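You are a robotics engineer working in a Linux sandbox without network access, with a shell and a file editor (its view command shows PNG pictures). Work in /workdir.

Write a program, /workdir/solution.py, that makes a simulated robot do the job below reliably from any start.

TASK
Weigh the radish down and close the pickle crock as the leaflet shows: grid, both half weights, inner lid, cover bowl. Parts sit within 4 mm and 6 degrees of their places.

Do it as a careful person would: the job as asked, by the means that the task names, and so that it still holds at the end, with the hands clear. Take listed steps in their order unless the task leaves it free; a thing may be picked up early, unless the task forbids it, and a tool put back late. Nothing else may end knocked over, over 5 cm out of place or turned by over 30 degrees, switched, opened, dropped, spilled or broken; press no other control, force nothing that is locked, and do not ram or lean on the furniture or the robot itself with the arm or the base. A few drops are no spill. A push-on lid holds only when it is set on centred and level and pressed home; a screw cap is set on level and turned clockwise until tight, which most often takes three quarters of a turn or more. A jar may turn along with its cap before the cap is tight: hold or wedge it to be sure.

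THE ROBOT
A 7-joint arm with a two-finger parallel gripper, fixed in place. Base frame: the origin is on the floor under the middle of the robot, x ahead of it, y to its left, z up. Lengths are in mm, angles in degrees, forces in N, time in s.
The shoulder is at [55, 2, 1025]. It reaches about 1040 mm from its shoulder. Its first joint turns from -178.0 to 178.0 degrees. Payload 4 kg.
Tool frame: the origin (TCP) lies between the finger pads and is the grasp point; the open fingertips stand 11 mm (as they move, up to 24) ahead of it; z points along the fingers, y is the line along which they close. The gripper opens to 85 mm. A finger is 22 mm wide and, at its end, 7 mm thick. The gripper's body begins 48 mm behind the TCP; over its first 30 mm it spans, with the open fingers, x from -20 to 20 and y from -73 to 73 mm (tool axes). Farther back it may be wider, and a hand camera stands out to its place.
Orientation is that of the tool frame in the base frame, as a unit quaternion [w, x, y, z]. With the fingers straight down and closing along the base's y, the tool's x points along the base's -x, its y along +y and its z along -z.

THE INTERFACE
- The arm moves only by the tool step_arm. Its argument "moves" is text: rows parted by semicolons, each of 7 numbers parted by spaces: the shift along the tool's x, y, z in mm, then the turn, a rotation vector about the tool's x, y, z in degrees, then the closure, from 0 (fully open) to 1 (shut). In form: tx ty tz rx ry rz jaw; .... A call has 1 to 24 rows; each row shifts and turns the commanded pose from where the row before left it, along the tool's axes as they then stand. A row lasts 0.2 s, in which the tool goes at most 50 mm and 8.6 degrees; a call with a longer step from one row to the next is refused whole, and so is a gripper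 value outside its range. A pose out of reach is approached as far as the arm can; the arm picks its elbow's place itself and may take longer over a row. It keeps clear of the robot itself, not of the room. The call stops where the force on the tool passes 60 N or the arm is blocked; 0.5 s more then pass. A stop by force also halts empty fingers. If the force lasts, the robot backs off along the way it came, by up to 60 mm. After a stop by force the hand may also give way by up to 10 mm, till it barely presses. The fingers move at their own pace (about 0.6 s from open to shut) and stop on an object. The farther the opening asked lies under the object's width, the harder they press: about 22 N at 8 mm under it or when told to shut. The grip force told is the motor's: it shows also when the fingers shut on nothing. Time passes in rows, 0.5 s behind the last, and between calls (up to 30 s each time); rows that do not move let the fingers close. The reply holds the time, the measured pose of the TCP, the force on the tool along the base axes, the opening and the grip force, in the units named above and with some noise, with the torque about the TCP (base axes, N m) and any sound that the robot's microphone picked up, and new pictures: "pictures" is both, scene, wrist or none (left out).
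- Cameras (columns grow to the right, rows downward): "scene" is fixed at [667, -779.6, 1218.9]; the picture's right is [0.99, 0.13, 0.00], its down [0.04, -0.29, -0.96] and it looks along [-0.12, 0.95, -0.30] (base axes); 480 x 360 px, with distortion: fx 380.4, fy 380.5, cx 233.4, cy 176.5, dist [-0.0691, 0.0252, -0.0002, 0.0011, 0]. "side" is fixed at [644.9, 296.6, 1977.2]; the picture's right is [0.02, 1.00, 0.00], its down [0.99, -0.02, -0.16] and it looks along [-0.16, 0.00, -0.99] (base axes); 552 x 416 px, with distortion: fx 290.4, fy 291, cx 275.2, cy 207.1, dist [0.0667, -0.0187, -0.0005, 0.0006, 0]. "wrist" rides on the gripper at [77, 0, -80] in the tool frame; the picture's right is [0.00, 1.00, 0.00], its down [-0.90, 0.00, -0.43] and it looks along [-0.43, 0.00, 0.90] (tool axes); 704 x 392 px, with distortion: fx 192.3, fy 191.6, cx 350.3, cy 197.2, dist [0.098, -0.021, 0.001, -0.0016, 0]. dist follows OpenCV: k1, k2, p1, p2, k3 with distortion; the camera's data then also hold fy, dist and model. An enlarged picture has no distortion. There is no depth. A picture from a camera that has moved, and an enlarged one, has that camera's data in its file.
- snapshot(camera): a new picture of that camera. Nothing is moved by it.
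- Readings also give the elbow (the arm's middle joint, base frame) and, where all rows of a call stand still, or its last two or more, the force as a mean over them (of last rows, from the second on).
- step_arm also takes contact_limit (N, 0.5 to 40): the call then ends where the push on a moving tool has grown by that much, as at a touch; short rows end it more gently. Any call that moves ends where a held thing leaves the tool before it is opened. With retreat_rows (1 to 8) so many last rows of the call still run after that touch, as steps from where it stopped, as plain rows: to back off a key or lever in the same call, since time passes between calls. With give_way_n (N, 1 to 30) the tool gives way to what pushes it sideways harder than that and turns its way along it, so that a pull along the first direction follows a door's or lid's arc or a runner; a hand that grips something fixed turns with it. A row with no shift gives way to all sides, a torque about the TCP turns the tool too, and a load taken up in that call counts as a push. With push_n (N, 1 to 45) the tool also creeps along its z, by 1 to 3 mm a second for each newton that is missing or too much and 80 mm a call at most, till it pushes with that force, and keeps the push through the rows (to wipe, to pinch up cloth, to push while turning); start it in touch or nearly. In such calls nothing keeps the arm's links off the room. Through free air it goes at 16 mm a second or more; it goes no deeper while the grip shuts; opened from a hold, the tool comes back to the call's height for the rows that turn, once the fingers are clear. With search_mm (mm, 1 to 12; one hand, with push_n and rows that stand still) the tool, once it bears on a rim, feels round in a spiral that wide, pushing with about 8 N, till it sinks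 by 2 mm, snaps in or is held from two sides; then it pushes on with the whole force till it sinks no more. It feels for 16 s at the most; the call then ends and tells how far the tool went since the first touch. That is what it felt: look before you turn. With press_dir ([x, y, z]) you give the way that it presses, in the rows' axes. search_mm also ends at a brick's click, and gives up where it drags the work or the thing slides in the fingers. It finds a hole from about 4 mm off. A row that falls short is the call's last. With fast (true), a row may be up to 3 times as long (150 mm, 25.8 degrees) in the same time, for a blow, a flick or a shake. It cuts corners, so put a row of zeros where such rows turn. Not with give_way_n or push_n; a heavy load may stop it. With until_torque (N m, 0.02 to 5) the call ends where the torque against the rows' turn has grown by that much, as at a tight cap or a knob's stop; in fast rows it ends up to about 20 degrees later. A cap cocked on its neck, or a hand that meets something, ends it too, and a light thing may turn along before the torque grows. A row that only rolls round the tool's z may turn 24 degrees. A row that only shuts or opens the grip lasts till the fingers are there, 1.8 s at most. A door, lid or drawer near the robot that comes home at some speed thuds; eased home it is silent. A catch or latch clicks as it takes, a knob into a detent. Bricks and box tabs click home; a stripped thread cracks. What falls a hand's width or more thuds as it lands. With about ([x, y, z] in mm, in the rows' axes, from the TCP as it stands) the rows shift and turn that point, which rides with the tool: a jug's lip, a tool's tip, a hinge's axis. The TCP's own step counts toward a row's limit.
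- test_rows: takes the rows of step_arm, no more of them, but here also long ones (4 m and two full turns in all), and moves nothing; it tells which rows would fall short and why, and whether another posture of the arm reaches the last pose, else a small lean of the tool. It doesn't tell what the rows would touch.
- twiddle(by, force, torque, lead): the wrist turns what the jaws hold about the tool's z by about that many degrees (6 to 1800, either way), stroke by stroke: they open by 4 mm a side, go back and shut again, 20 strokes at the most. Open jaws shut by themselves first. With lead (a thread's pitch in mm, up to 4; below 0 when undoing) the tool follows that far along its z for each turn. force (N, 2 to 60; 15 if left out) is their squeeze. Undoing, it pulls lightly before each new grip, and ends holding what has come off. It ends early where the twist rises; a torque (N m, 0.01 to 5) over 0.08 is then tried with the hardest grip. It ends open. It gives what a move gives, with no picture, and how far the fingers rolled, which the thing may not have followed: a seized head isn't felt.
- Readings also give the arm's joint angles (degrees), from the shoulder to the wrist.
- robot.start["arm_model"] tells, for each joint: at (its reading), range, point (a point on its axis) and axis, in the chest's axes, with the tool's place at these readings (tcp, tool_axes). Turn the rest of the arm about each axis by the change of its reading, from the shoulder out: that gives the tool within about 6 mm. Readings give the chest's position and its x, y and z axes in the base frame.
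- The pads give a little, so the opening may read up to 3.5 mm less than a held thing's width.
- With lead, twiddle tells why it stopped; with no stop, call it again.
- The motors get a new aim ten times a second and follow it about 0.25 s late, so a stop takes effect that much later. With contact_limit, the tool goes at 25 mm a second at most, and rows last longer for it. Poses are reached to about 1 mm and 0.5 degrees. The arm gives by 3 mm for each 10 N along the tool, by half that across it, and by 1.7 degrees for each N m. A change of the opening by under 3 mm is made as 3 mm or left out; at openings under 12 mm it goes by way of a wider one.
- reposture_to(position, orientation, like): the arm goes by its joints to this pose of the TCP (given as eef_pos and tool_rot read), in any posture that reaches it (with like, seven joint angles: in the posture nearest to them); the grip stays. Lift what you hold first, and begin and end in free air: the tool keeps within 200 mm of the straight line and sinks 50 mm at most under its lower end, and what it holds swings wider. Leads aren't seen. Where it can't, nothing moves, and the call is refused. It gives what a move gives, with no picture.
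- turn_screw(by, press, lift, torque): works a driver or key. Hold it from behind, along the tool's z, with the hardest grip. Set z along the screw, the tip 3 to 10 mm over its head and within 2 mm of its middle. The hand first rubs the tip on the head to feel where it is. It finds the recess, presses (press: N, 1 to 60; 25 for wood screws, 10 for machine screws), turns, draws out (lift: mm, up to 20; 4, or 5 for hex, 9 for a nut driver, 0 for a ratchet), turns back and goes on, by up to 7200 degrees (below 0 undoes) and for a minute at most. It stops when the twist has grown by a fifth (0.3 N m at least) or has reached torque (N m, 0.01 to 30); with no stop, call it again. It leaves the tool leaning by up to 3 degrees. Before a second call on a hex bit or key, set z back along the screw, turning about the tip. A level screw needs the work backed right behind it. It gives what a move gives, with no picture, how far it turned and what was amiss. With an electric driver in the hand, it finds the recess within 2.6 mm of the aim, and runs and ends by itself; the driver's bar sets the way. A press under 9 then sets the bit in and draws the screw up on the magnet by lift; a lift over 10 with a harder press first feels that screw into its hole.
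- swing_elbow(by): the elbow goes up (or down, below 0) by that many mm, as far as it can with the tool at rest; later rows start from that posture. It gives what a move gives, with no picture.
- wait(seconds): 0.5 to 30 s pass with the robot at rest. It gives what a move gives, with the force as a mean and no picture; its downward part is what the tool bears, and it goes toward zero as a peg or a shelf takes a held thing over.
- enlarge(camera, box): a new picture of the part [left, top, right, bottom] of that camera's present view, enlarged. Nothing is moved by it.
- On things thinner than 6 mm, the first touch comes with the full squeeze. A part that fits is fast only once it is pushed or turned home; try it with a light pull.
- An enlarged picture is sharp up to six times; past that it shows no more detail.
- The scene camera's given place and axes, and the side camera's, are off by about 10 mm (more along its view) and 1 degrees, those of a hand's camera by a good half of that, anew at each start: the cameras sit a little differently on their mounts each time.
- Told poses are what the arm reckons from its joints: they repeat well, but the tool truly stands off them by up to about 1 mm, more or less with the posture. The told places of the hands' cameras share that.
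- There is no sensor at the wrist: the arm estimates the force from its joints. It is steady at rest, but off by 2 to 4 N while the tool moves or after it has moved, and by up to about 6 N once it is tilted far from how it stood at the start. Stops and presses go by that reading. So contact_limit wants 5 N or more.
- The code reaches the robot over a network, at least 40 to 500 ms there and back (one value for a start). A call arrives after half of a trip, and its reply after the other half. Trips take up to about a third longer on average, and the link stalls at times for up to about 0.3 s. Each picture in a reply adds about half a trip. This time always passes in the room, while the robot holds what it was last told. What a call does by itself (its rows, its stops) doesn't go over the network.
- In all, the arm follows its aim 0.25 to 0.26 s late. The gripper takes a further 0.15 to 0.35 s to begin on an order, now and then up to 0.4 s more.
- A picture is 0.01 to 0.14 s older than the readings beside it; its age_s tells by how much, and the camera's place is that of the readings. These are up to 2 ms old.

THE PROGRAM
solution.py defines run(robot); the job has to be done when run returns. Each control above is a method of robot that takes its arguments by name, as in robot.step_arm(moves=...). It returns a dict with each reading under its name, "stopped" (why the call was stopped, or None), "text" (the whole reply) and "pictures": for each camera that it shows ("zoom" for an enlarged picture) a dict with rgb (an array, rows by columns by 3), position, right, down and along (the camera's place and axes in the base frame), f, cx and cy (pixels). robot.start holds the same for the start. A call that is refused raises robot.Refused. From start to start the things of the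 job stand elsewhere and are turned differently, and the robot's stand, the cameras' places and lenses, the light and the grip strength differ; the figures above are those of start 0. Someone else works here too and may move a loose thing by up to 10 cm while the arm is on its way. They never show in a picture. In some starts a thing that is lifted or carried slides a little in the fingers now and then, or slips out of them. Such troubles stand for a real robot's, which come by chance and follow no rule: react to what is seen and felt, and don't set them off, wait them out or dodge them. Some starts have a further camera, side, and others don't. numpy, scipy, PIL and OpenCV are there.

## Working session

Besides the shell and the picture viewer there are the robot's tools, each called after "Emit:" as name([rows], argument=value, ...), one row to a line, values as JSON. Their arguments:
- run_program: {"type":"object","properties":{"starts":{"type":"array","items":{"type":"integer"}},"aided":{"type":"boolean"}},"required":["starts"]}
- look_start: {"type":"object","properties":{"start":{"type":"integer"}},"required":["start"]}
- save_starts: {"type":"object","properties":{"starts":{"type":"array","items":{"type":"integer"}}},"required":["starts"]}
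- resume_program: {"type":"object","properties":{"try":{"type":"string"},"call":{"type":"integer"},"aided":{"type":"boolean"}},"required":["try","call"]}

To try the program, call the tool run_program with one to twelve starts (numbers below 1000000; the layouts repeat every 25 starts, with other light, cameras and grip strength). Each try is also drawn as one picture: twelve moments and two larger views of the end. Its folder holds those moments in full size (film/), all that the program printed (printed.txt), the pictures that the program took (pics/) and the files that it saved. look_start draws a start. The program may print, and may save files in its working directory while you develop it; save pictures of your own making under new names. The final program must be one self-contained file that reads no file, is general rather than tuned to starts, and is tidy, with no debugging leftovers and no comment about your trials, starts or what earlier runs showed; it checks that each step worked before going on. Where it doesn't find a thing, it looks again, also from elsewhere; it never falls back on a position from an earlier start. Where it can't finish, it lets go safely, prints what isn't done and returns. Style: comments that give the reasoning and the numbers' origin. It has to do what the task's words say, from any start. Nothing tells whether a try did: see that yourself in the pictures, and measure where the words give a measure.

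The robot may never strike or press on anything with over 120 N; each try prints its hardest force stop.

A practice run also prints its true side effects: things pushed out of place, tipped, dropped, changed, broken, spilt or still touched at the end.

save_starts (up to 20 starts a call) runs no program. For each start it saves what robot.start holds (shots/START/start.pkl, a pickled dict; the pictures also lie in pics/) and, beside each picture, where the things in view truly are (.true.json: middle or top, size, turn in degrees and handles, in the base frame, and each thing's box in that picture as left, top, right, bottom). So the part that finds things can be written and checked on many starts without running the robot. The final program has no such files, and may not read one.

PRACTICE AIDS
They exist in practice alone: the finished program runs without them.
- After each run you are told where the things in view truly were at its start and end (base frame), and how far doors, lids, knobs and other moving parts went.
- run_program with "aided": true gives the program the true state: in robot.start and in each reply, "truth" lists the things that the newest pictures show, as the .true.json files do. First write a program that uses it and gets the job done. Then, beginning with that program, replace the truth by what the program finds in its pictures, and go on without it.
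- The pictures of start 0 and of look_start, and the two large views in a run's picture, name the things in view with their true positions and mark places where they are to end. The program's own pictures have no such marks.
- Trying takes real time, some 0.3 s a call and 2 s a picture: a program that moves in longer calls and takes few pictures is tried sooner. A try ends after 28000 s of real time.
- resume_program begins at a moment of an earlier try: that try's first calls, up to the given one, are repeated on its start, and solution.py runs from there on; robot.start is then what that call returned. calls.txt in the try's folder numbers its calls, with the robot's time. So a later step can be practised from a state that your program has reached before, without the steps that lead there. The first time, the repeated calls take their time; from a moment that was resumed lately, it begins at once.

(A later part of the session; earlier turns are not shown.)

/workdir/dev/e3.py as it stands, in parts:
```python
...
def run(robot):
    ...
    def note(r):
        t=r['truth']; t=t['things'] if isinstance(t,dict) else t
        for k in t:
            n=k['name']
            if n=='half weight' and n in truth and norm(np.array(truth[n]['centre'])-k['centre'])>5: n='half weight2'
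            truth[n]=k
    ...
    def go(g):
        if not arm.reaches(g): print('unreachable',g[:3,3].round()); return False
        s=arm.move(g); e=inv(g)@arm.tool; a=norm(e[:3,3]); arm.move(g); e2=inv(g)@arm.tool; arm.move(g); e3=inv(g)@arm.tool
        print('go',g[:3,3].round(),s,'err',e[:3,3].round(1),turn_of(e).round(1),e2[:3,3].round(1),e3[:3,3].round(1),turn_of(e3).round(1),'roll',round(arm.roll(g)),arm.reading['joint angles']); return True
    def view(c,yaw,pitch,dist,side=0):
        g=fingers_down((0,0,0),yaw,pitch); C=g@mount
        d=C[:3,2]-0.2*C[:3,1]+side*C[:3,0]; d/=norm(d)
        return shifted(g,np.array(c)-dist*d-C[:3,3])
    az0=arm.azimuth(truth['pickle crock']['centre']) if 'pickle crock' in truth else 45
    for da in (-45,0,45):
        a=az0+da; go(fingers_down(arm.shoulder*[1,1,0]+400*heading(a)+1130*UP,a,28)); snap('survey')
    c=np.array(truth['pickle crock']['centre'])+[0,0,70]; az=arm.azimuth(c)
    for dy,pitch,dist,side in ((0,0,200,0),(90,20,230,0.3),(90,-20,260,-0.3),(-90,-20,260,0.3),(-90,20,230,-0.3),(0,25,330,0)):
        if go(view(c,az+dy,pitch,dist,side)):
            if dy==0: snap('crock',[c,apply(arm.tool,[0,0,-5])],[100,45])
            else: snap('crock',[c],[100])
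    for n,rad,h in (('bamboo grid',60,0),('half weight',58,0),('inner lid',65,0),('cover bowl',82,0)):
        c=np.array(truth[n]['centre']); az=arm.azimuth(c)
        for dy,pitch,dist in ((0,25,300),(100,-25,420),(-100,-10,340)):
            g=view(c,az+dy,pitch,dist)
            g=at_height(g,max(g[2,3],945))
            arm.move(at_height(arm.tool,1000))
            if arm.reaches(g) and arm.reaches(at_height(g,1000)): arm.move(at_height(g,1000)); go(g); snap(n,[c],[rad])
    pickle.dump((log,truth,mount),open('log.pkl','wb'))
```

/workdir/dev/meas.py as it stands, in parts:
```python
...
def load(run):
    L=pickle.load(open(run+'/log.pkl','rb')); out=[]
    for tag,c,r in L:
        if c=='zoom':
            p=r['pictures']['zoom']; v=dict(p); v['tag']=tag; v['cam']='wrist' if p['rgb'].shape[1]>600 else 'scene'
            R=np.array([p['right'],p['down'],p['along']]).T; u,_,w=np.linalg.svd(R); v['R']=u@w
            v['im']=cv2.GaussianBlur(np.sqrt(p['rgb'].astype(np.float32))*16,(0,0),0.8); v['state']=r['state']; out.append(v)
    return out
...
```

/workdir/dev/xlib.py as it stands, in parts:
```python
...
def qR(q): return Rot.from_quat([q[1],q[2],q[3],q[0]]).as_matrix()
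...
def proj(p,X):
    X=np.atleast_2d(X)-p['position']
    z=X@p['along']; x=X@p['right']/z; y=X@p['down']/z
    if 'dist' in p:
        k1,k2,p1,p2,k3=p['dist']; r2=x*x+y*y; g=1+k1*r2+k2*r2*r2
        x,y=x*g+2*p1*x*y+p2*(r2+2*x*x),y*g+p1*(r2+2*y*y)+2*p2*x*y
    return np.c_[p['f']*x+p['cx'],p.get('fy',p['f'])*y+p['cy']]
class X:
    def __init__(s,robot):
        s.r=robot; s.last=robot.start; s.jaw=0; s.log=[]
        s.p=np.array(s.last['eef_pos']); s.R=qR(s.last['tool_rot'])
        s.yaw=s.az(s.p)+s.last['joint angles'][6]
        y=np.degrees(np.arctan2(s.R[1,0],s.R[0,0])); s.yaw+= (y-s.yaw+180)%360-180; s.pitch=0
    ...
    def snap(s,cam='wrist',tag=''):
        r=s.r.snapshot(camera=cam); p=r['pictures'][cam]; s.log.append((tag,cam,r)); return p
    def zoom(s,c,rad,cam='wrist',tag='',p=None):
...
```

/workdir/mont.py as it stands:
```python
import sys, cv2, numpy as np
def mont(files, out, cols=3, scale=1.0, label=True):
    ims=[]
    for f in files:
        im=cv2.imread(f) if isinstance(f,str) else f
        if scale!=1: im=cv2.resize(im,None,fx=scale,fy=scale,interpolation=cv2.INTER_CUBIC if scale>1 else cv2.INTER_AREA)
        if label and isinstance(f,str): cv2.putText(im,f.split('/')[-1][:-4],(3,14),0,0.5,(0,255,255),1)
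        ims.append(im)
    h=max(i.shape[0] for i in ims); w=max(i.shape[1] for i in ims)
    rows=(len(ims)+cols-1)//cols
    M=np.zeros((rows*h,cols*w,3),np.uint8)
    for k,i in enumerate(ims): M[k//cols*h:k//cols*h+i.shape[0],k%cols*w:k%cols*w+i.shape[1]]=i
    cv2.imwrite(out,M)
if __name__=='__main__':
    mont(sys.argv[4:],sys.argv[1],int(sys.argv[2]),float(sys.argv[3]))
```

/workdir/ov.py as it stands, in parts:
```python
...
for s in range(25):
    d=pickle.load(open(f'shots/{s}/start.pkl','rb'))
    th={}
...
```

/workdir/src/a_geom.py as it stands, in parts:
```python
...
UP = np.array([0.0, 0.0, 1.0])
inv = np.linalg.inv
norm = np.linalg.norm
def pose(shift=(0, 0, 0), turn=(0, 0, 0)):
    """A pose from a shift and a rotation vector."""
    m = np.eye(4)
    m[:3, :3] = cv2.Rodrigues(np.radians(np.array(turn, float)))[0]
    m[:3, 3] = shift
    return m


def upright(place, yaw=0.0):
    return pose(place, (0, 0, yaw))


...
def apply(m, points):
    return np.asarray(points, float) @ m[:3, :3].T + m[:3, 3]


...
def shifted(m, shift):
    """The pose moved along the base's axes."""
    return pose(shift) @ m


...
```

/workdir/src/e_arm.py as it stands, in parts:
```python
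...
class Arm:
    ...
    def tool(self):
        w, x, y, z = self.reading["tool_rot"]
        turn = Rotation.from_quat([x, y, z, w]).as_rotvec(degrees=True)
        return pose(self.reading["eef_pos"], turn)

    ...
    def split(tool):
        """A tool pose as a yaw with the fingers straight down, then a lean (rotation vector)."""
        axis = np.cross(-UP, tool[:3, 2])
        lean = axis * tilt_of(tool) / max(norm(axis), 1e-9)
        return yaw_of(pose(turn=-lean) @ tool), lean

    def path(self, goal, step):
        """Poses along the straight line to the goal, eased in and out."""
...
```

View /workdir/tmp/m.png

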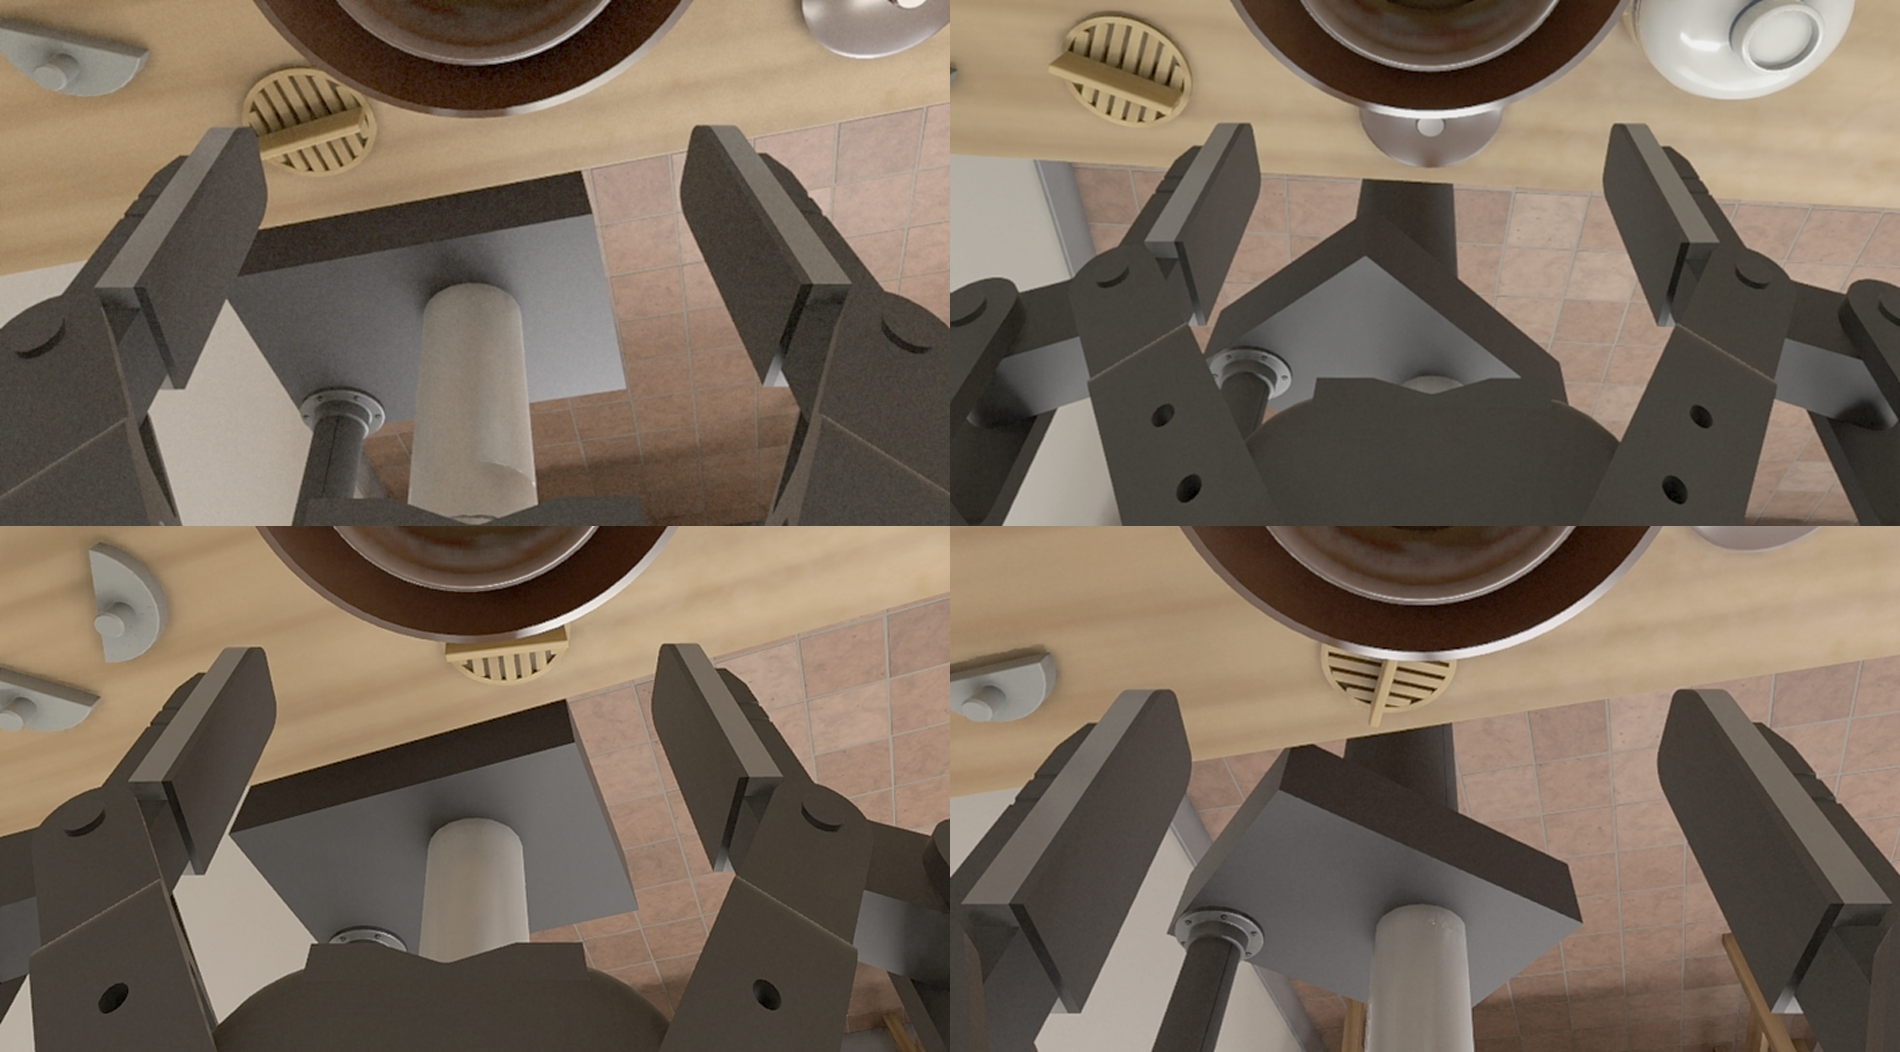

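View /workdir/tmp/m2.jpg

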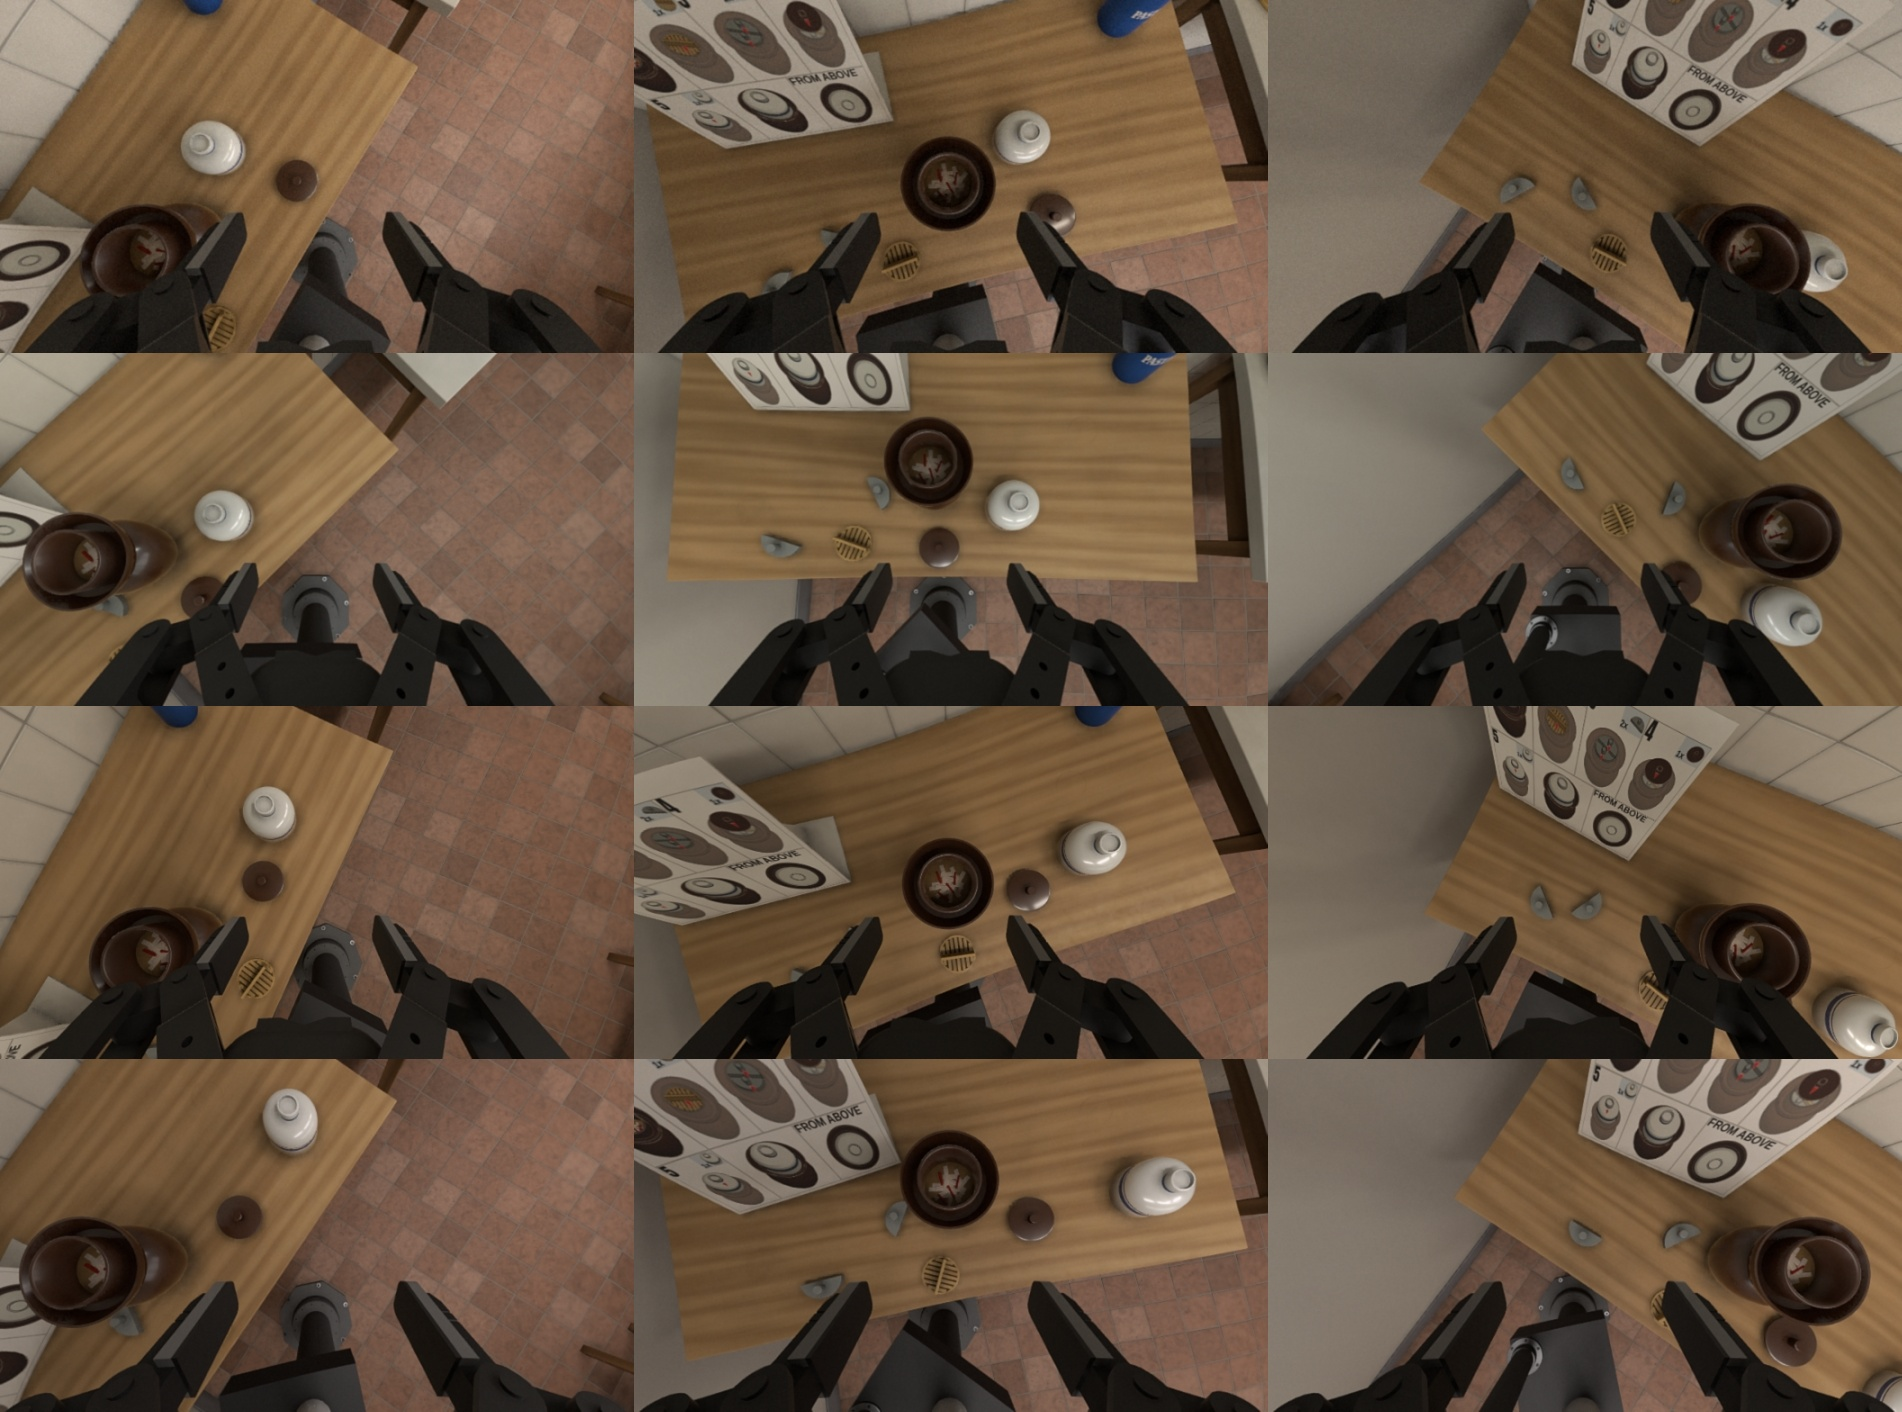

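```bash
cd /workdir; cat > dev/col.py <<'E'
import sys; sys.path.insert(0,'dev')
from xlib import *
import glob
def col(p,X):
    uv=proj(p,X); H,W=p['rgb'].shape[:2]; ok=(uv[:,0]>1)&(uv[:,1]>1)&(uv[:,0]<W-2)&(uv[:,1]<215)
    if ok.mean()<.8: return None
    c=p['rgb'][uv[ok,1].round().astype(int),uv[ok,0].round().astype(int)].astype(float)+2
    c=np.log(c); return np.median(np.c_[c[:,0]-c[:,1],c[:,1]-c[:,2],c[:,1]],0)
a=np.linspace(0,6.28,30); ring=np.c_[np.cos(a),np.sin(a),0*a]
for s in range(25):
    d=pickle.load(open(f'shots/{s}/start.pkl','rb')); p=d['pictures']['wrist']; th=json.load(open(f'shots/{s}/pics/000_wrist.true.json'))['things']
    tb=[col(p,np.array([*t['centre'][:2],740])+ring*85) for t in th if t['size'][2]<40]; tb=[t for t in tb if t is not None]
    if not tb: continue
    tb=np.median(tb,0); o='%2d table %s'%(s,tb.round(2)); seen=set()
    for t in th:
        r,z={'bamboo grid':(30,745),'half weight':(12,755),'inner lid':(35,752),'cover bowl':(35,808),'pickle crock':(75,890)}.get(t['name'],(0,0))
        c=col(p,np.array([*t['centre'][:2],z])+ring*r)
        if c is not None and t['name'] not in seen: o+=' %s %s'%(t['name'].split()[1],(c-tb).round(2)); seen.add(t['name'])
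    c=col(p,np.array([150,-200,0])+ring*100)
    if c is not None: o+=' floor %s'%(c-tb).round(2)
    print(o.replace('0.','.').replace('  ',' '))
log,truth,mount=pickle.load(open('runs/008_start8/log.pkl','rb'))
for l in log[::4]:
    p=l[2]; R=qR(l[3]['tool_rot']); print((R.T@(p['position']-l[3]['eef_pos'])).round(1),end=' ')
E
python3 dev/col.py
```

```text
 0 table [.24 .39 4.52] grid [-.01 .09 -.02] weight [-.24 -.33 -.01] floor [-.03 -.26 . ]
 1 table [.24 .45 4.56] grid [ .  .08 -.11] weight [-.25 -.33 -.08] lid [ .08 -.15 -.85] floor [-.05 -.25 -.09]
 2 table [.18 .38 4.87] grid [ .01 .09 -.24] weight [-.23 -.32 -.27] floor [-.23 -.39 -.56]
 3 table [.24 .41 4.51] weight [-.24 -.32 -.04] lid [ .09 -.14 -.78] bowl [-.23 -.34 .53] floor [-.03 -.25 .05]
 4 table [.29 .49 4.38] grid [ .01 .14 -.31] weight [-.24 -.34 -.07] lid [ .14 -.1 -.79] floor [-.03 -.25 -.01]
 5 table [.25 .38 4.69] grid [ .02 .17 -.32] weight [-.24 -.31 .01] lid [ .06 -.17 -.68] bowl [-.22 -.32 .5 ] floor [-.04 -.19 -.02]
 6 table [.22 .44 4.5 ] grid [ .  .08 -.19] weight [-.26 -.35 -.11] lid [ .07 -.18 -.64] bowl [-.23 -.36 .61] crock [ .38 .16 -1.89] floor [-.03 -.08 .23]
 7 table [.24 .43 4.62] grid [-.01 .06 -.18] weight [-.24 -.34 -.09] lid [ .08 -.14 -.72] bowl [-.23 -.36 .53] floor [-.05 -.26 -.16]
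 8 table [.28 .46 4.4 ] grid [ .01 .11 -.29] weight [-.24 -.33 -.29] lid [ .13 -.12 -.79] floor [-.02 -.25 -.22]
 9 table [.26 .45 4.58] weight [-.24 -.31 -.08] lid [-.02 -.23 -.44] floor [-.02 -.23 -.03]
10 table [.28 .46 4.56] grid [-.01 .05 -.2 ] weight [-.24 -.33 -.07] lid [ .07 -.15 -.7 ] floor [-.19 -.36 -.24]
12 table [.28 .46 4.44] grid [ .03 .12 -.32] weight [-.24 -.36 -.19] lid [ .13 -.12 -.77] floor [-.01 -.04 .15]
13 table [.18 .36 4.61] grid [ .02 .15 -.4 ] weight [-.24 -.33 .02] floor [-.21 -.38 -.53]
14 table [.21 .45 4.46] grid [-.  .09 -.2 ] lid [ .1 -.13 -.8 ] floor [-.05 -.25 -.29]
15 table [.26 .42 4.63] grid [ .  .11 -.22] weight [-.24 -.32 -.16] lid [ .13 -.11 -.72] floor [-.03 -.25 -.12]
16 table [.27 .49 4.38] weight [-.25 -.36 -.03] floor [-.23 -.41 -.55]
17 table [.23 .39 4.52] grid [-.01 .06 -.18] weight [-.24 -.32 -.07] floor [-.07 -.26 -.07]
18 table [.26 .42 4.49] grid [ .01 .14 -.27] weight [-.25 -.35 .03] floor [-.04 -.27 -.03]
19 table [.32 .46 4.55] grid [ .01 .11 -.26] weight [-.24 -.35 -.06] floor [-.24 -.41 -.58]Traceback (most recent call last):
  File "/workdir/dev/col.py", line 18, in <module>
    if c is not None and t['name'] not in seen: o+=' %s %s'%(t['name'].split()[1],(c-tb).round(2)); seen.add(t['name'])
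                                                             ~~~~~~~~~~~~~~~~~^^^
IndexError: list index out of range
```

```bash
cd /workdir; cat > src/b_shapes.py <<'E'
# ---------------------------------------------------------------------------
# Shapes. Sizes are measured on enlarged pictures of the parts and of the hand.
# A part's frame stands on its underside, on the crock's axis once it is seated.
# ---------------------------------------------------------------------------

def arc(radius, z, count, first=0.0, last=360.0, centre=(0, 0), slopes=None):
    """Points on a level circle, as rows of place, tangent and two face normals.

    Without slopes the circle is a crease. With them (the elevations of the normals below
    and above it) it lies on a smooth surface and shows only where it is the outline.
    """
    a = np.radians(first + (last - first) * (np.arange(count) + 0.5) / count)
    out = np.c_[np.cos(a), np.sin(a), 0 * a]
    faces = [np.cos(s) * out + np.sin(s) * UP for s in np.radians(slopes or [])]
    return np.hstack([radius * out + [*centre, z], np.cross(UP, out),
                      *(faces or [np.zeros((count, 6))])])


def line(start, end, count):
    """Points on a straight crease, in the same form."""
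    start, end = np.array(start, float), np.array(end, float)
    s = (np.arange(count)[:, None] + 0.5) / count
    tangent = np.tile((end - start) / norm(end - start), (count, 1))
    return np.hstack([start + s * (end - start), tangent, np.zeros((count, 6))])


def turned_outline(profile, count):
    """The circles that can be the outline of a smooth body with this (radius, z) profile."""
    rise = np.diff(np.array(profile, float), axis=0)
    slopes = list(np.degrees(np.arctan2(-rise[:, 0], rise[:, 1])))
    return [arc(r, z, count, slopes=pair)
            for (r, z), pair in zip(profile[1:], zip(slopes, slopes[1:]))]


def between(value, low, high):
    return (value > low) & (value < high)


def radius_of(p, y=0.0):
    return np.hypot(p[..., 0], p[..., 1] - y)


class Shape:
    """What the camera and the hand need to know of a thing."""

    def __init__(self, name, curves, solid, **facts):
        self.name = name
        self.curves = curves
        self.edges = np.vstack(curves)
        self.solid = solid          # (points, margin) -> which lie inside the grown body
        self.__dict__.update(facts)


RIM_RADIUS, RIM_Z = 92.0, 154.0                 # the moat's outer rim
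NECK_BORE, NECK_RADIUS, NECK_Z = 53.0, 58.0, 168.0
KNOB_Y = 25.0                                   # a weight's knob, from the crock's axis


def crock_solid(p, margin):
    r, z = radius_of(p), p[..., 2]
    outside = np.interp(z, [0, 40, 85, 122, 130, RIM_Z], [60, 79, 88, 70, 77, RIM_RADIUS])
    inside = np.interp(z, [132, RIM_Z], [74, 88])
    wall = between(r, inside - margin, outside + margin) & between(z, 132, RIM_Z + margin)
    body = between(r, NECK_BORE - margin, outside + margin) & between(z, 0, 132)
    return wall | body | between(r, NECK_BORE - margin, NECK_RADIUS + margin) & between(z, 0, NECK_Z + margin)


def grid_solid(p, margin):
    return (np.abs(p) < np.array([46, 4, 28]) + margin).all(-1) & (p[..., 2] > 5)


def weight_solid(p, margin):
    slab = (radius_of(p) < 50.3 + margin) & (p[..., 1] > 5.3 - margin) & (p[..., 2] < 12 + margin)
    knob = (radius_of(p, KNOB_Y) < 10.5 + margin) & (p[..., 2] < 32 + margin)
    return (slab | knob) & (p[..., 2] > -margin)


def lid_solid(p, margin):
    top = np.where(radius_of(p) < 11.5 + margin, 30, 11)
    return (radius_of(p) < 58 + margin) & between(p[..., 2], 7 - margin, top + margin)


BOWL_PROFILE = [(67, 0), (67, 44), (64.5, 53), (57, 62), (42, 70), (22, 74)]


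def bowl_solid(p, margin):
    r, z = zip(*BOWL_PROFILE)
    return (radius_of(p) < np.interp(p[..., 2], z, r) + margin) & between(p[..., 2], -margin, 88 + margin)


def grid_curves():
    curves = [arc(50.5, 5, 70), arc(45.5, 5, 70)]
    for side in (1, -1):
        curves.append(line((-43, 4 * side, 27), (43, 4 * side, 27), 24))
        for x in (4.2, 7.2, 15.6, 18.6, 27.0, 30.0):          # the slats' edges
            end = np.sqrt(44 ** 2 - (x + 1.5) ** 2) - 3
            curves.append(np.vstack([line((side * x, 7 * half, 5), (side * x, end * half, 5), 5)
                                     for half in (1, -1)]))
    return curves


CROCK = Shape("crock", [arc(RIM_RADIUS, RIM_Z, 140), arc(88, RIM_Z, 50), arc(NECK_RADIUS, NECK_Z - 2, 50)],
              crock_solid)
GRID = Shape("grid", grid_curves(), grid_solid)
WEIGHT = Shape("half weight",
               [arc(50.3, 11.5, 70, 8, 172), line((-48, 5.3, 11.5), (48, 5.3, 11.5), 50),
                arc(50.3, 0, 35, 8, 172), line((-48, 5.3, 0), (48, 5.3, 0), 25),
                arc(9, 32, 24, centre=(0, KNOB_Y))], weight_solid)
LID = Shape("inner lid", [arc(58, 10, 110), arc(10, 30, 20), arc(12, 28, 20)], lid_solid)
BOWL = Shape("cover bowl", [*turned_outline(BOWL_PROFILE, 110), arc(67, 0, 70), arc(20, 88, 30),
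                            arc(24, 86.5, 30)], bowl_solid)


def fingertip(opening):
    """How far the tips stand ahead of the TCP: the fingers swing on 57 mm links."""
    return np.sqrt(57.0 ** 2 - (opening / 2 - 5.8) ** 2) - 32.6


def finger_shape(opening):
    """The pads' edges that face the wrist camera, and all of the hand that can hide things."""
    tip, curves = fingertip(opening), []
    root = tip - 37.5
    for side in (1, -1):
        inner, outer = side * opening / 2, side * (opening / 2 + 7)
        curves += [line((11, inner, root + 1), (11, inner, tip - 6), 20),
                   line((11, outer, root + 1), (11, outer, tip - 6), 20),
                   line((-11, inner, root + 1), (-11, inner, tip - 6), 20),
                   line((11, inner + side, root), (11, outer - side, root), 10),
                   line((9.5, inner + side, tip - 1.5), (9.5, outer - side, tip - 1.5), 10),
                   line((-5, inner, tip), (5, inner, tip), 8)]

    def solid(p, margin):
        x, y, z = np.abs(p[..., 0]), np.abs(p[..., 1]), p[..., 2]
        heights = [-75, root - 8, root, root + 4, tip]
        inner = np.interp(z, heights, np.array([-opening / 2, 0, 0, 0, 0]) + opening / 2)
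        outer = np.interp(z, heights, np.array([76 - opening / 2, 35, 30, 15, 13]) + opening / 2)
        thick = np.interp(z, heights, [20, 20, 15, 11, 11])
        palm = (x < 20 + margin) & (y < 45) & (z < -48 + margin)
        return palm | (x < thick + margin) & between(y, inner - margin, outer + margin) & (z < tip + margin)

    return Shape("fingers", curves, solid)


E
cat > src/c_view.py <<'E'
# ---------------------------------------------------------------------------
# Pictures, and fitting shapes to the edges in them
# ---------------------------------------------------------------------------

def sample(image, at):
    """The image's values at pixel positions (an array of shape n x m x 2)."""
    return cv2.remap(image, at.astype(np.float32), None, cv2.INTER_LINEAR, borderMode=cv2.BORDER_REPLICATE)


def edge_field(image, floor, blur):
    """Edge direction as a doubled angle (two channels), near unit length on clear edges.

    Strength is levelled off so that a faint outline counts as much as a highlight.
    """
    gx, gy = (cv2.Sobel(image, cv2.CV_32F, *d, scale=1 / 8) for d in ((1, 0), (0, 1)))
    field = np.dstack([(gx * gx - gy * gy).sum(-1), (2 * gx * gy).sum(-1), (gx * gx + gy * gy).sum(-1)])
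    field = cv2.GaussianBlur(field, (0, 0), blur)
    return field[..., :2] / (field[..., 2:] + floor ** 2)


class Camera:
    """The wrist camera's place on the tool: as told, and the error found in that."""

    def __init__(self, tool, picture):
        self.told_mount = inv(tool) @ self.told_pose(picture)
        self.error = np.zeros(6)

    @staticmethod
    def told_pose(picture):
        axes = np.array([picture["right"], picture["down"], picture["along"]]).T
        return pose(picture["position"], Rotation.from_matrix(axes).as_rotvec(degrees=True))

    def mount(self, error=None):
        error = self.error if error is None else error
        return self.told_mount @ pose(error[:3], error[3:])


class View:
    """One wrist picture, with the tool's pose and the fingers as they were in it."""

    def __init__(self, picture, camera, opening):
        self.camera = camera
        self.rgb = np.asarray(picture["rgb"], np.float32)
        # The square root evens out contrast and grain between light and shade.
        self.image = cv2.GaussianBlur(16 * np.sqrt(self.rgb), (0, 0), 0.8)
        self.size = np.array(self.rgb.shape[1::-1])
        self.focal = np.array([picture["f"], picture.get("fy", picture["f"])])
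        self.centre = np.array([picture["cx"], picture["cy"]])
        self.lens = picture.get("dist", np.zeros(5))
        self.tool = camera.told_pose(picture) @ inv(camera.told_mount)
        self.fingers = finger_shape(opening)

    @property
    def eye(self):
        return self.tool @ self.camera.mount()

    def pixels(self, points):
        """Where points in the camera's frame appear; those outside the lens's field go far off."""
        z = np.maximum(points[..., 2], 1e-3)
        x, y = points[..., 0] / z, points[..., 1] / z
        k1, k2, p1, p2, _ = self.lens
        r2 = np.minimum(x * x + y * y, 4.5)
        k = 1 + k1 * r2 + k2 * r2 * r2
        bent = np.stack([x * k + 2 * p1 * x * y + p2 * (r2 + 2 * x * x),
                         y * k + 2 * p2 * x * y + p1 * (r2 + 2 * y * y)], -1)
        return np.clip(bent * self.focal + self.centre, -1e4, 1e4)

    def project(self, points):
        return self.pixels(apply(inv(self.eye), points))

    def frames(self, pixels, border=3):
        return between(pixels, border, self.size - 1 - border).all(-1)

    def shown_edges(self, shape, place, blockers):
        """The shape's edge points that can be seen, in its own frame.

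        The place, and that of each (shape, place) that may block it, is in the camera's frame.
        """
        edges = shape.edges
        points = apply(place, edges[:, :3])
        sight = -points / norm(points, axis=1)[:, None]
        own = sight @ place[:3, :3]
        smooth = edges[:, 6:].any(1)
        outline = (own * edges[:, 6:9]).sum(1) * (own * edges[:, 9:]).sum(1) <= 0
        shown = self.frames(self.pixels(points)) & (outline | ~smooth)
        rays = points[:, None] + sight[:, None] * np.arange(2.0, 170, 2.5)[:, None]
        for body, at in [(shape, place), *blockers]:
            margin = -0.8 if at is place else 1.5
            shown &= ~body.solid(apply(inv(at), rays), margin).any(1)
        return edges[shown]

    def outline(self, edges, place):
        """Pixel positions and unit normals of edge points."""
        at = self.pixels(apply(place, edges[:, :3]))
        along = self.pixels(apply(place, edges[:, :3] + 0.1 * edges[:, 3:6])) - at
        along /= norm(along, axis=1)[:, None] + 1e-12
        return at, along[:, ::-1] * [1, -1]

    def seek_edges(self, at, normal, reach):
        """Along each normal, the best edge within reach (pixels): its place, and if there is one."""
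        s = np.arange(-np.ceil(reach) - 1.5, np.ceil(reach) + 1.6, 0.5)
        lines = at[:, None] + normal[:, None] * s[:, None]
        along = (normal[:, ::-1] * [1, -1])[:, None]
        profile = np.mean([sample(self.image, lines + k * along) for k in range(-2, 3)], 0)
        slope = norm(profile[:, 2:] - profile[:, :-2], axis=-1)
        before, peak, after, s = slope[:, :-2], slope[:, 1:-1], slope[:, 2:], s[2:-2]
        merit = np.sqrt(peak) * np.exp(-(s / reach) ** 2) * ((peak >= before) & (peak > after) & (peak > 2.0))
        best = np.arange(len(at)), merit.argmax(1)
        bend = np.minimum((before - 2 * peak + after)[best], -1e-6)
        offset = s[best[1]] + np.clip(0.25 * (before - after)[best] / bend, -0.5, 0.5)
        return at + normal * offset[:, None], merit[best] > 0


def refine(targets, placing, guess, spread, reaches, prior=None):
    """Fit parameters so that the shapes' edges fall on the pictures' edges.

    targets: (view, shape) pairs. placing(x): for each of them the shape's place and its
    blockers, in the camera's frame. spread: how far each parameter may be from the prior
    (the guess, unless given). reaches: how far to seek edges in each round, in mm.
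    Returns the parameters and, for each target, the share of its visible edge points that
    was found and how many these were.
    """
    x = np.array(guess, float)
    prior = x.copy() if prior is None else prior
    for reach in reaches:
        matches = []
        for (view, shape), (place, blockers) in zip(targets, placing(x)):
            edges = view.shown_edges(shape, place, blockers)
            if len(edges) < 12:
                return x, np.zeros(len(targets)), np.zeros(len(targets))
            at, normal = view.outline(edges, place)
            scale = view.focal[0] / np.median(apply(place, edges[:, :3])[:, 2])      # pixels per mm
            window = max(reach * scale, 1.5)
            found, good = view.seek_edges(at, normal, window)
            matches.append((view, edges[good], found[good], normal[good], window, len(edges)))

        def misses(x):
            return [((view.pixels(apply(place, edges[:, :3])) - found) * normal).sum(1) / window
                    for (view, edges, found, normal, window, _), (place, _) in zip(matches, placing(x))]

        def residuals(x):
            # A miss of over a third of the window is most likely another edge, so it counts little.
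            soft = [np.sign(m) * np.sqrt(np.log1p((3 * m) ** 2)) for m in misses(x)]
            return np.concatenate([*soft, (x - prior) / spread])

        x = least_squares(residuals, x, x_scale=spread, max_nfev=8, ftol=1e-4).x
    hits = np.array([(np.abs(m) < 0.6).sum() for m in misses(x)])
    return x, hits / [match[-1] for match in matches], hits


def best_guesses(view, shape, placing, guesses, count=3):
    """The few parameter sets under which the shape's edges lie best on the picture's."""
    field = edge_field(view.image, 2.0, 2.0)
    place, blockers = placing(np.median(guesses, axis=0))[0]
    edges = view.shown_edges(shape, place, blockers)
    if len(edges) < 12:
        return guesses[:1]
    scores = []
    for x in guesses:
        at, n = view.outline(edges, placing(x)[0][0])
        doubled = np.c_[n[:, 0] ** 2 - n[:, 1] ** 2, 2 * n[:, 0] * n[:, 1]]
        scores.append((sample(field, at[None])[0] * doubled).sum())
    return guesses[np.argsort(scores)[::-1][:count]]


def lattice(*ranges):
    return np.array(list(itertools.product(*ranges)), float)


E
cat > dev/v.py <<'E'
import sys,pickle,glob,time; sys.path.insert(0,'/workdir')
from mont import mont
def loadsrc(files):
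    g={}
    exec(compile(''.join(open('/workdir/src/'+f).read() for f in files),'src','exec'),g); return g
def overlay(view,items,sc=1.3,text=''):
    import cv2,numpy as np
    im=cv2.resize((255*(view.rgb[...,::-1]/255.)**.7).astype(np.uint8),None,fx=sc,fy=sc,interpolation=cv2.INTER_CUBIC)
    for shape,place,bl in items:
        e=view.shown_edges(shape,place,bl); at,_=view.outline(e,place)
        for q in (at+.5)*sc-.5: cv2.circle(im,tuple(np.round(q*16).astype(int)),11,(0,255,0),-1,cv2.LINE_AA,4)
    cv2.putText(im,text,(4,16),0,.55,(0,255,255),1)
    return im
E
cat > dev/c1.py <<'E'
from v import *
globals().update(loadsrc(['a_geom.py','b_shapes.py','c_view.py']))
SH={'crock':CROCK,'bamboo grid':GRID,'half weight':WEIGHT,'inner lid':LID,'cover bowl':BOWL}
def tpose(t):
    m=upright([*t['centre'][:2],740],t['yaw'])
    return m@pose((0,-27.8,0)) if t['name']=='half weight' else m
def data(s):
    log,truth,mount=pickle.load(open(f'runs/008_start{s}/log.pkl','rb')); truth['crock']=truth['pickle crock']
    st=pickle.load(open(f'shots/{s}/start.pkl','rb')); w,x,y,z=st['tool_rot']
    cam=Camera(pose(st['eef_pos'],Rotation.from_quat([x,y,z,w]).as_rotvec(degrees=True)),st['pictures']['wrist'])
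    V=[]
    for tag,k,p,r in log:
        v=View(p,cam,r['grip_width']); v.tag=tag; v.kind=k; v.r=r; V.append(v)
    Z=[v for v in V if v.kind=='zoom']; Z[1].tag='fingers'
    return cam,V,Z,truth
if __name__=='__main__':
  ims=[];out={}
  for s in (12,3,8,20):
    cam,V,Z,truth=data(s); F=Z[1]
    print('tool from cam - reading',[ (v.tool[:3,3]-v.r['eef_pos']).round(1) for v in Z[::5]])
    t0=time.time()
    pl=lambda x:[(inv(cam.mount(x)),[])]
    G=best_guesses(F,F.fingers,pl,lattice(range(-8,9,2),range(-10,11,2),range(-15,16,3),[0],[0],[0]))
    R=[refine([(F,F.fingers)],pl,g,[5,5,8,.6,.6,.6],(2,1,.5,.4),prior=np.zeros(6)) for g in G]
    x,sh,h=max(R,key=lambda r:r[1][0]); print(s,x.round(2),sh,h,time.time()-t0); cam.error=x
    ims.append(overlay(F,[(F.fingers,*pl(x)[0])]))
    C=[v for v in Z if v.tag=='crock']; T=tpose(truth['crock'])
    def pl2(x):
        m=cam.mount(x[:6]); return [(inv(m),[])]+[(inv(v.tool@m)@shifted(T,x[6:9]+x[9+3*i:12+3*i]),[(v.fingers,inv(m))]) for i,v in enumerate(C)]
    x0=np.r_[x,0,0,0,np.zeros(3*len(C))]
    x,sh,h=refine([(F,F.fingers)]+[(v,CROCK) for v in C],pl2,x0,np.r_[5,5,8,.6,.6,.6,20,20,20,.1*np.ones(3*len(C))],(3,2,1,.6,.6),prior=x0*0)
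    print('   ',x[:9].round(2),x[9:].round(1),sh.round(2)); cam.error=x[:6]; out[s]=x[:6]
    ims.append(overlay(C[2],[(CROCK,*pl2(x)[3])]))
  mont(ims,'tmp/m.png',2); pickle.dump(out,open('tmp/err.pkl','wb'))
E
python3 dev/c1.py
```

```text
tool from cam - reading [array([1.2, 0.3, 0.2]), array([ 1.3, -0.6,  0.4]), array([-0.5,  0.8, -0.8]), array([0.2, 1.3, 0.1])]
12 [ 0.03  1.86  5.59  0.01 -0.02  0.34] [0.74050633] [117] 0.22369956970214844
    [-0.69  1.4   5.61 -0.29  0.36  0.24  0.92  0.29 -0.11] [ 0.1 -0.1  0.2 -0.   0.1  0.2 -0.3 -0.  -0.2 -0.4  0.   0.4  0.4 -0.3
 -0.1  0.   0.1 -0.4  0.2  0.1 -0. ] [0.96 0.82 0.91 0.77 0.78 0.94 0.88 1.  ]
tool from cam - reading [array([ 0.8, -1. ,  0.1]), array([ 0.8, -0.7, -0. ]), array([-0.4,  0.3, -0.4]), array([0.1, 0.3, 0.3])]
3 [ -1.22   0.72 -18.44   0.34   0.35  -0.16] [0.59615385] [93] 0.2094559669494629
    [ 6.400e-01 -4.500e-01 -2.045e+01 -2.000e-02 -2.000e-01 -1.100e-01
  6.900e-01 -1.700e-01 -1.900e-01] [-0.2 -0.3  0.1 -0.   0.2 -0.  -0.   0.   0.2  0.1  0.1 -0.3  0.1  0.1
 -0. ] [0.95 0.83 0.89 0.86 0.86 1.  ]
tool from cam - reading [array([ 0.1, -1.3, -0.1]), array([-0.1, -0.4, -0. ]), array([ 0.5,  0.2, -0. ]), array([-0.5, -1.2, -0.2])]
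8 [ 4.95  2.04 -4.78  0.24 -0.22  0.56] [0.70063694] [110] 0.19394874572753906
    [ 5.3   2.25 -5.33  0.36 -0.44  0.54  0.31 -1.1  -0.29] [-0.  -0.2  0.1  0.5  0.  -0.1 -0.5  0.1  0.4 -0.3  0.4 -0.2  0.2 -0.1
  0.2  0.1 -0.1 -0.4  0.1 -0.1 -0. ] [0.87 0.84 0.92 0.81 0.79 0.87 0.88 1.  ]
tool from cam - reading [array([-1.9, -0.5,  0.5]), array([-1.1,  0.6, -0.2]), array([-1.5, -0.6, -0.5]), array([-0.6,  1.2,  0.1])]
20 [ 1.89 -0.79 14.47 -0.32  0.18  0.14] [0.52531646] [83] 0.19987225532531738
    [ 3.16 -1.04 14.74 -0.43 -0.38  0.45  0.24  0.97  0.7 ] [-0.2  0.2  0.1  0.2  0.1  0.  -0.2  0.  -0.2  0.   0.1 -0.   0.3  0.1
 -0.   0.1 -0.2  0.2 -0.3 -0.3  0. ] [0.53 0.5  0.33 0.37 0.35 0.48 0.47 0.49]
```

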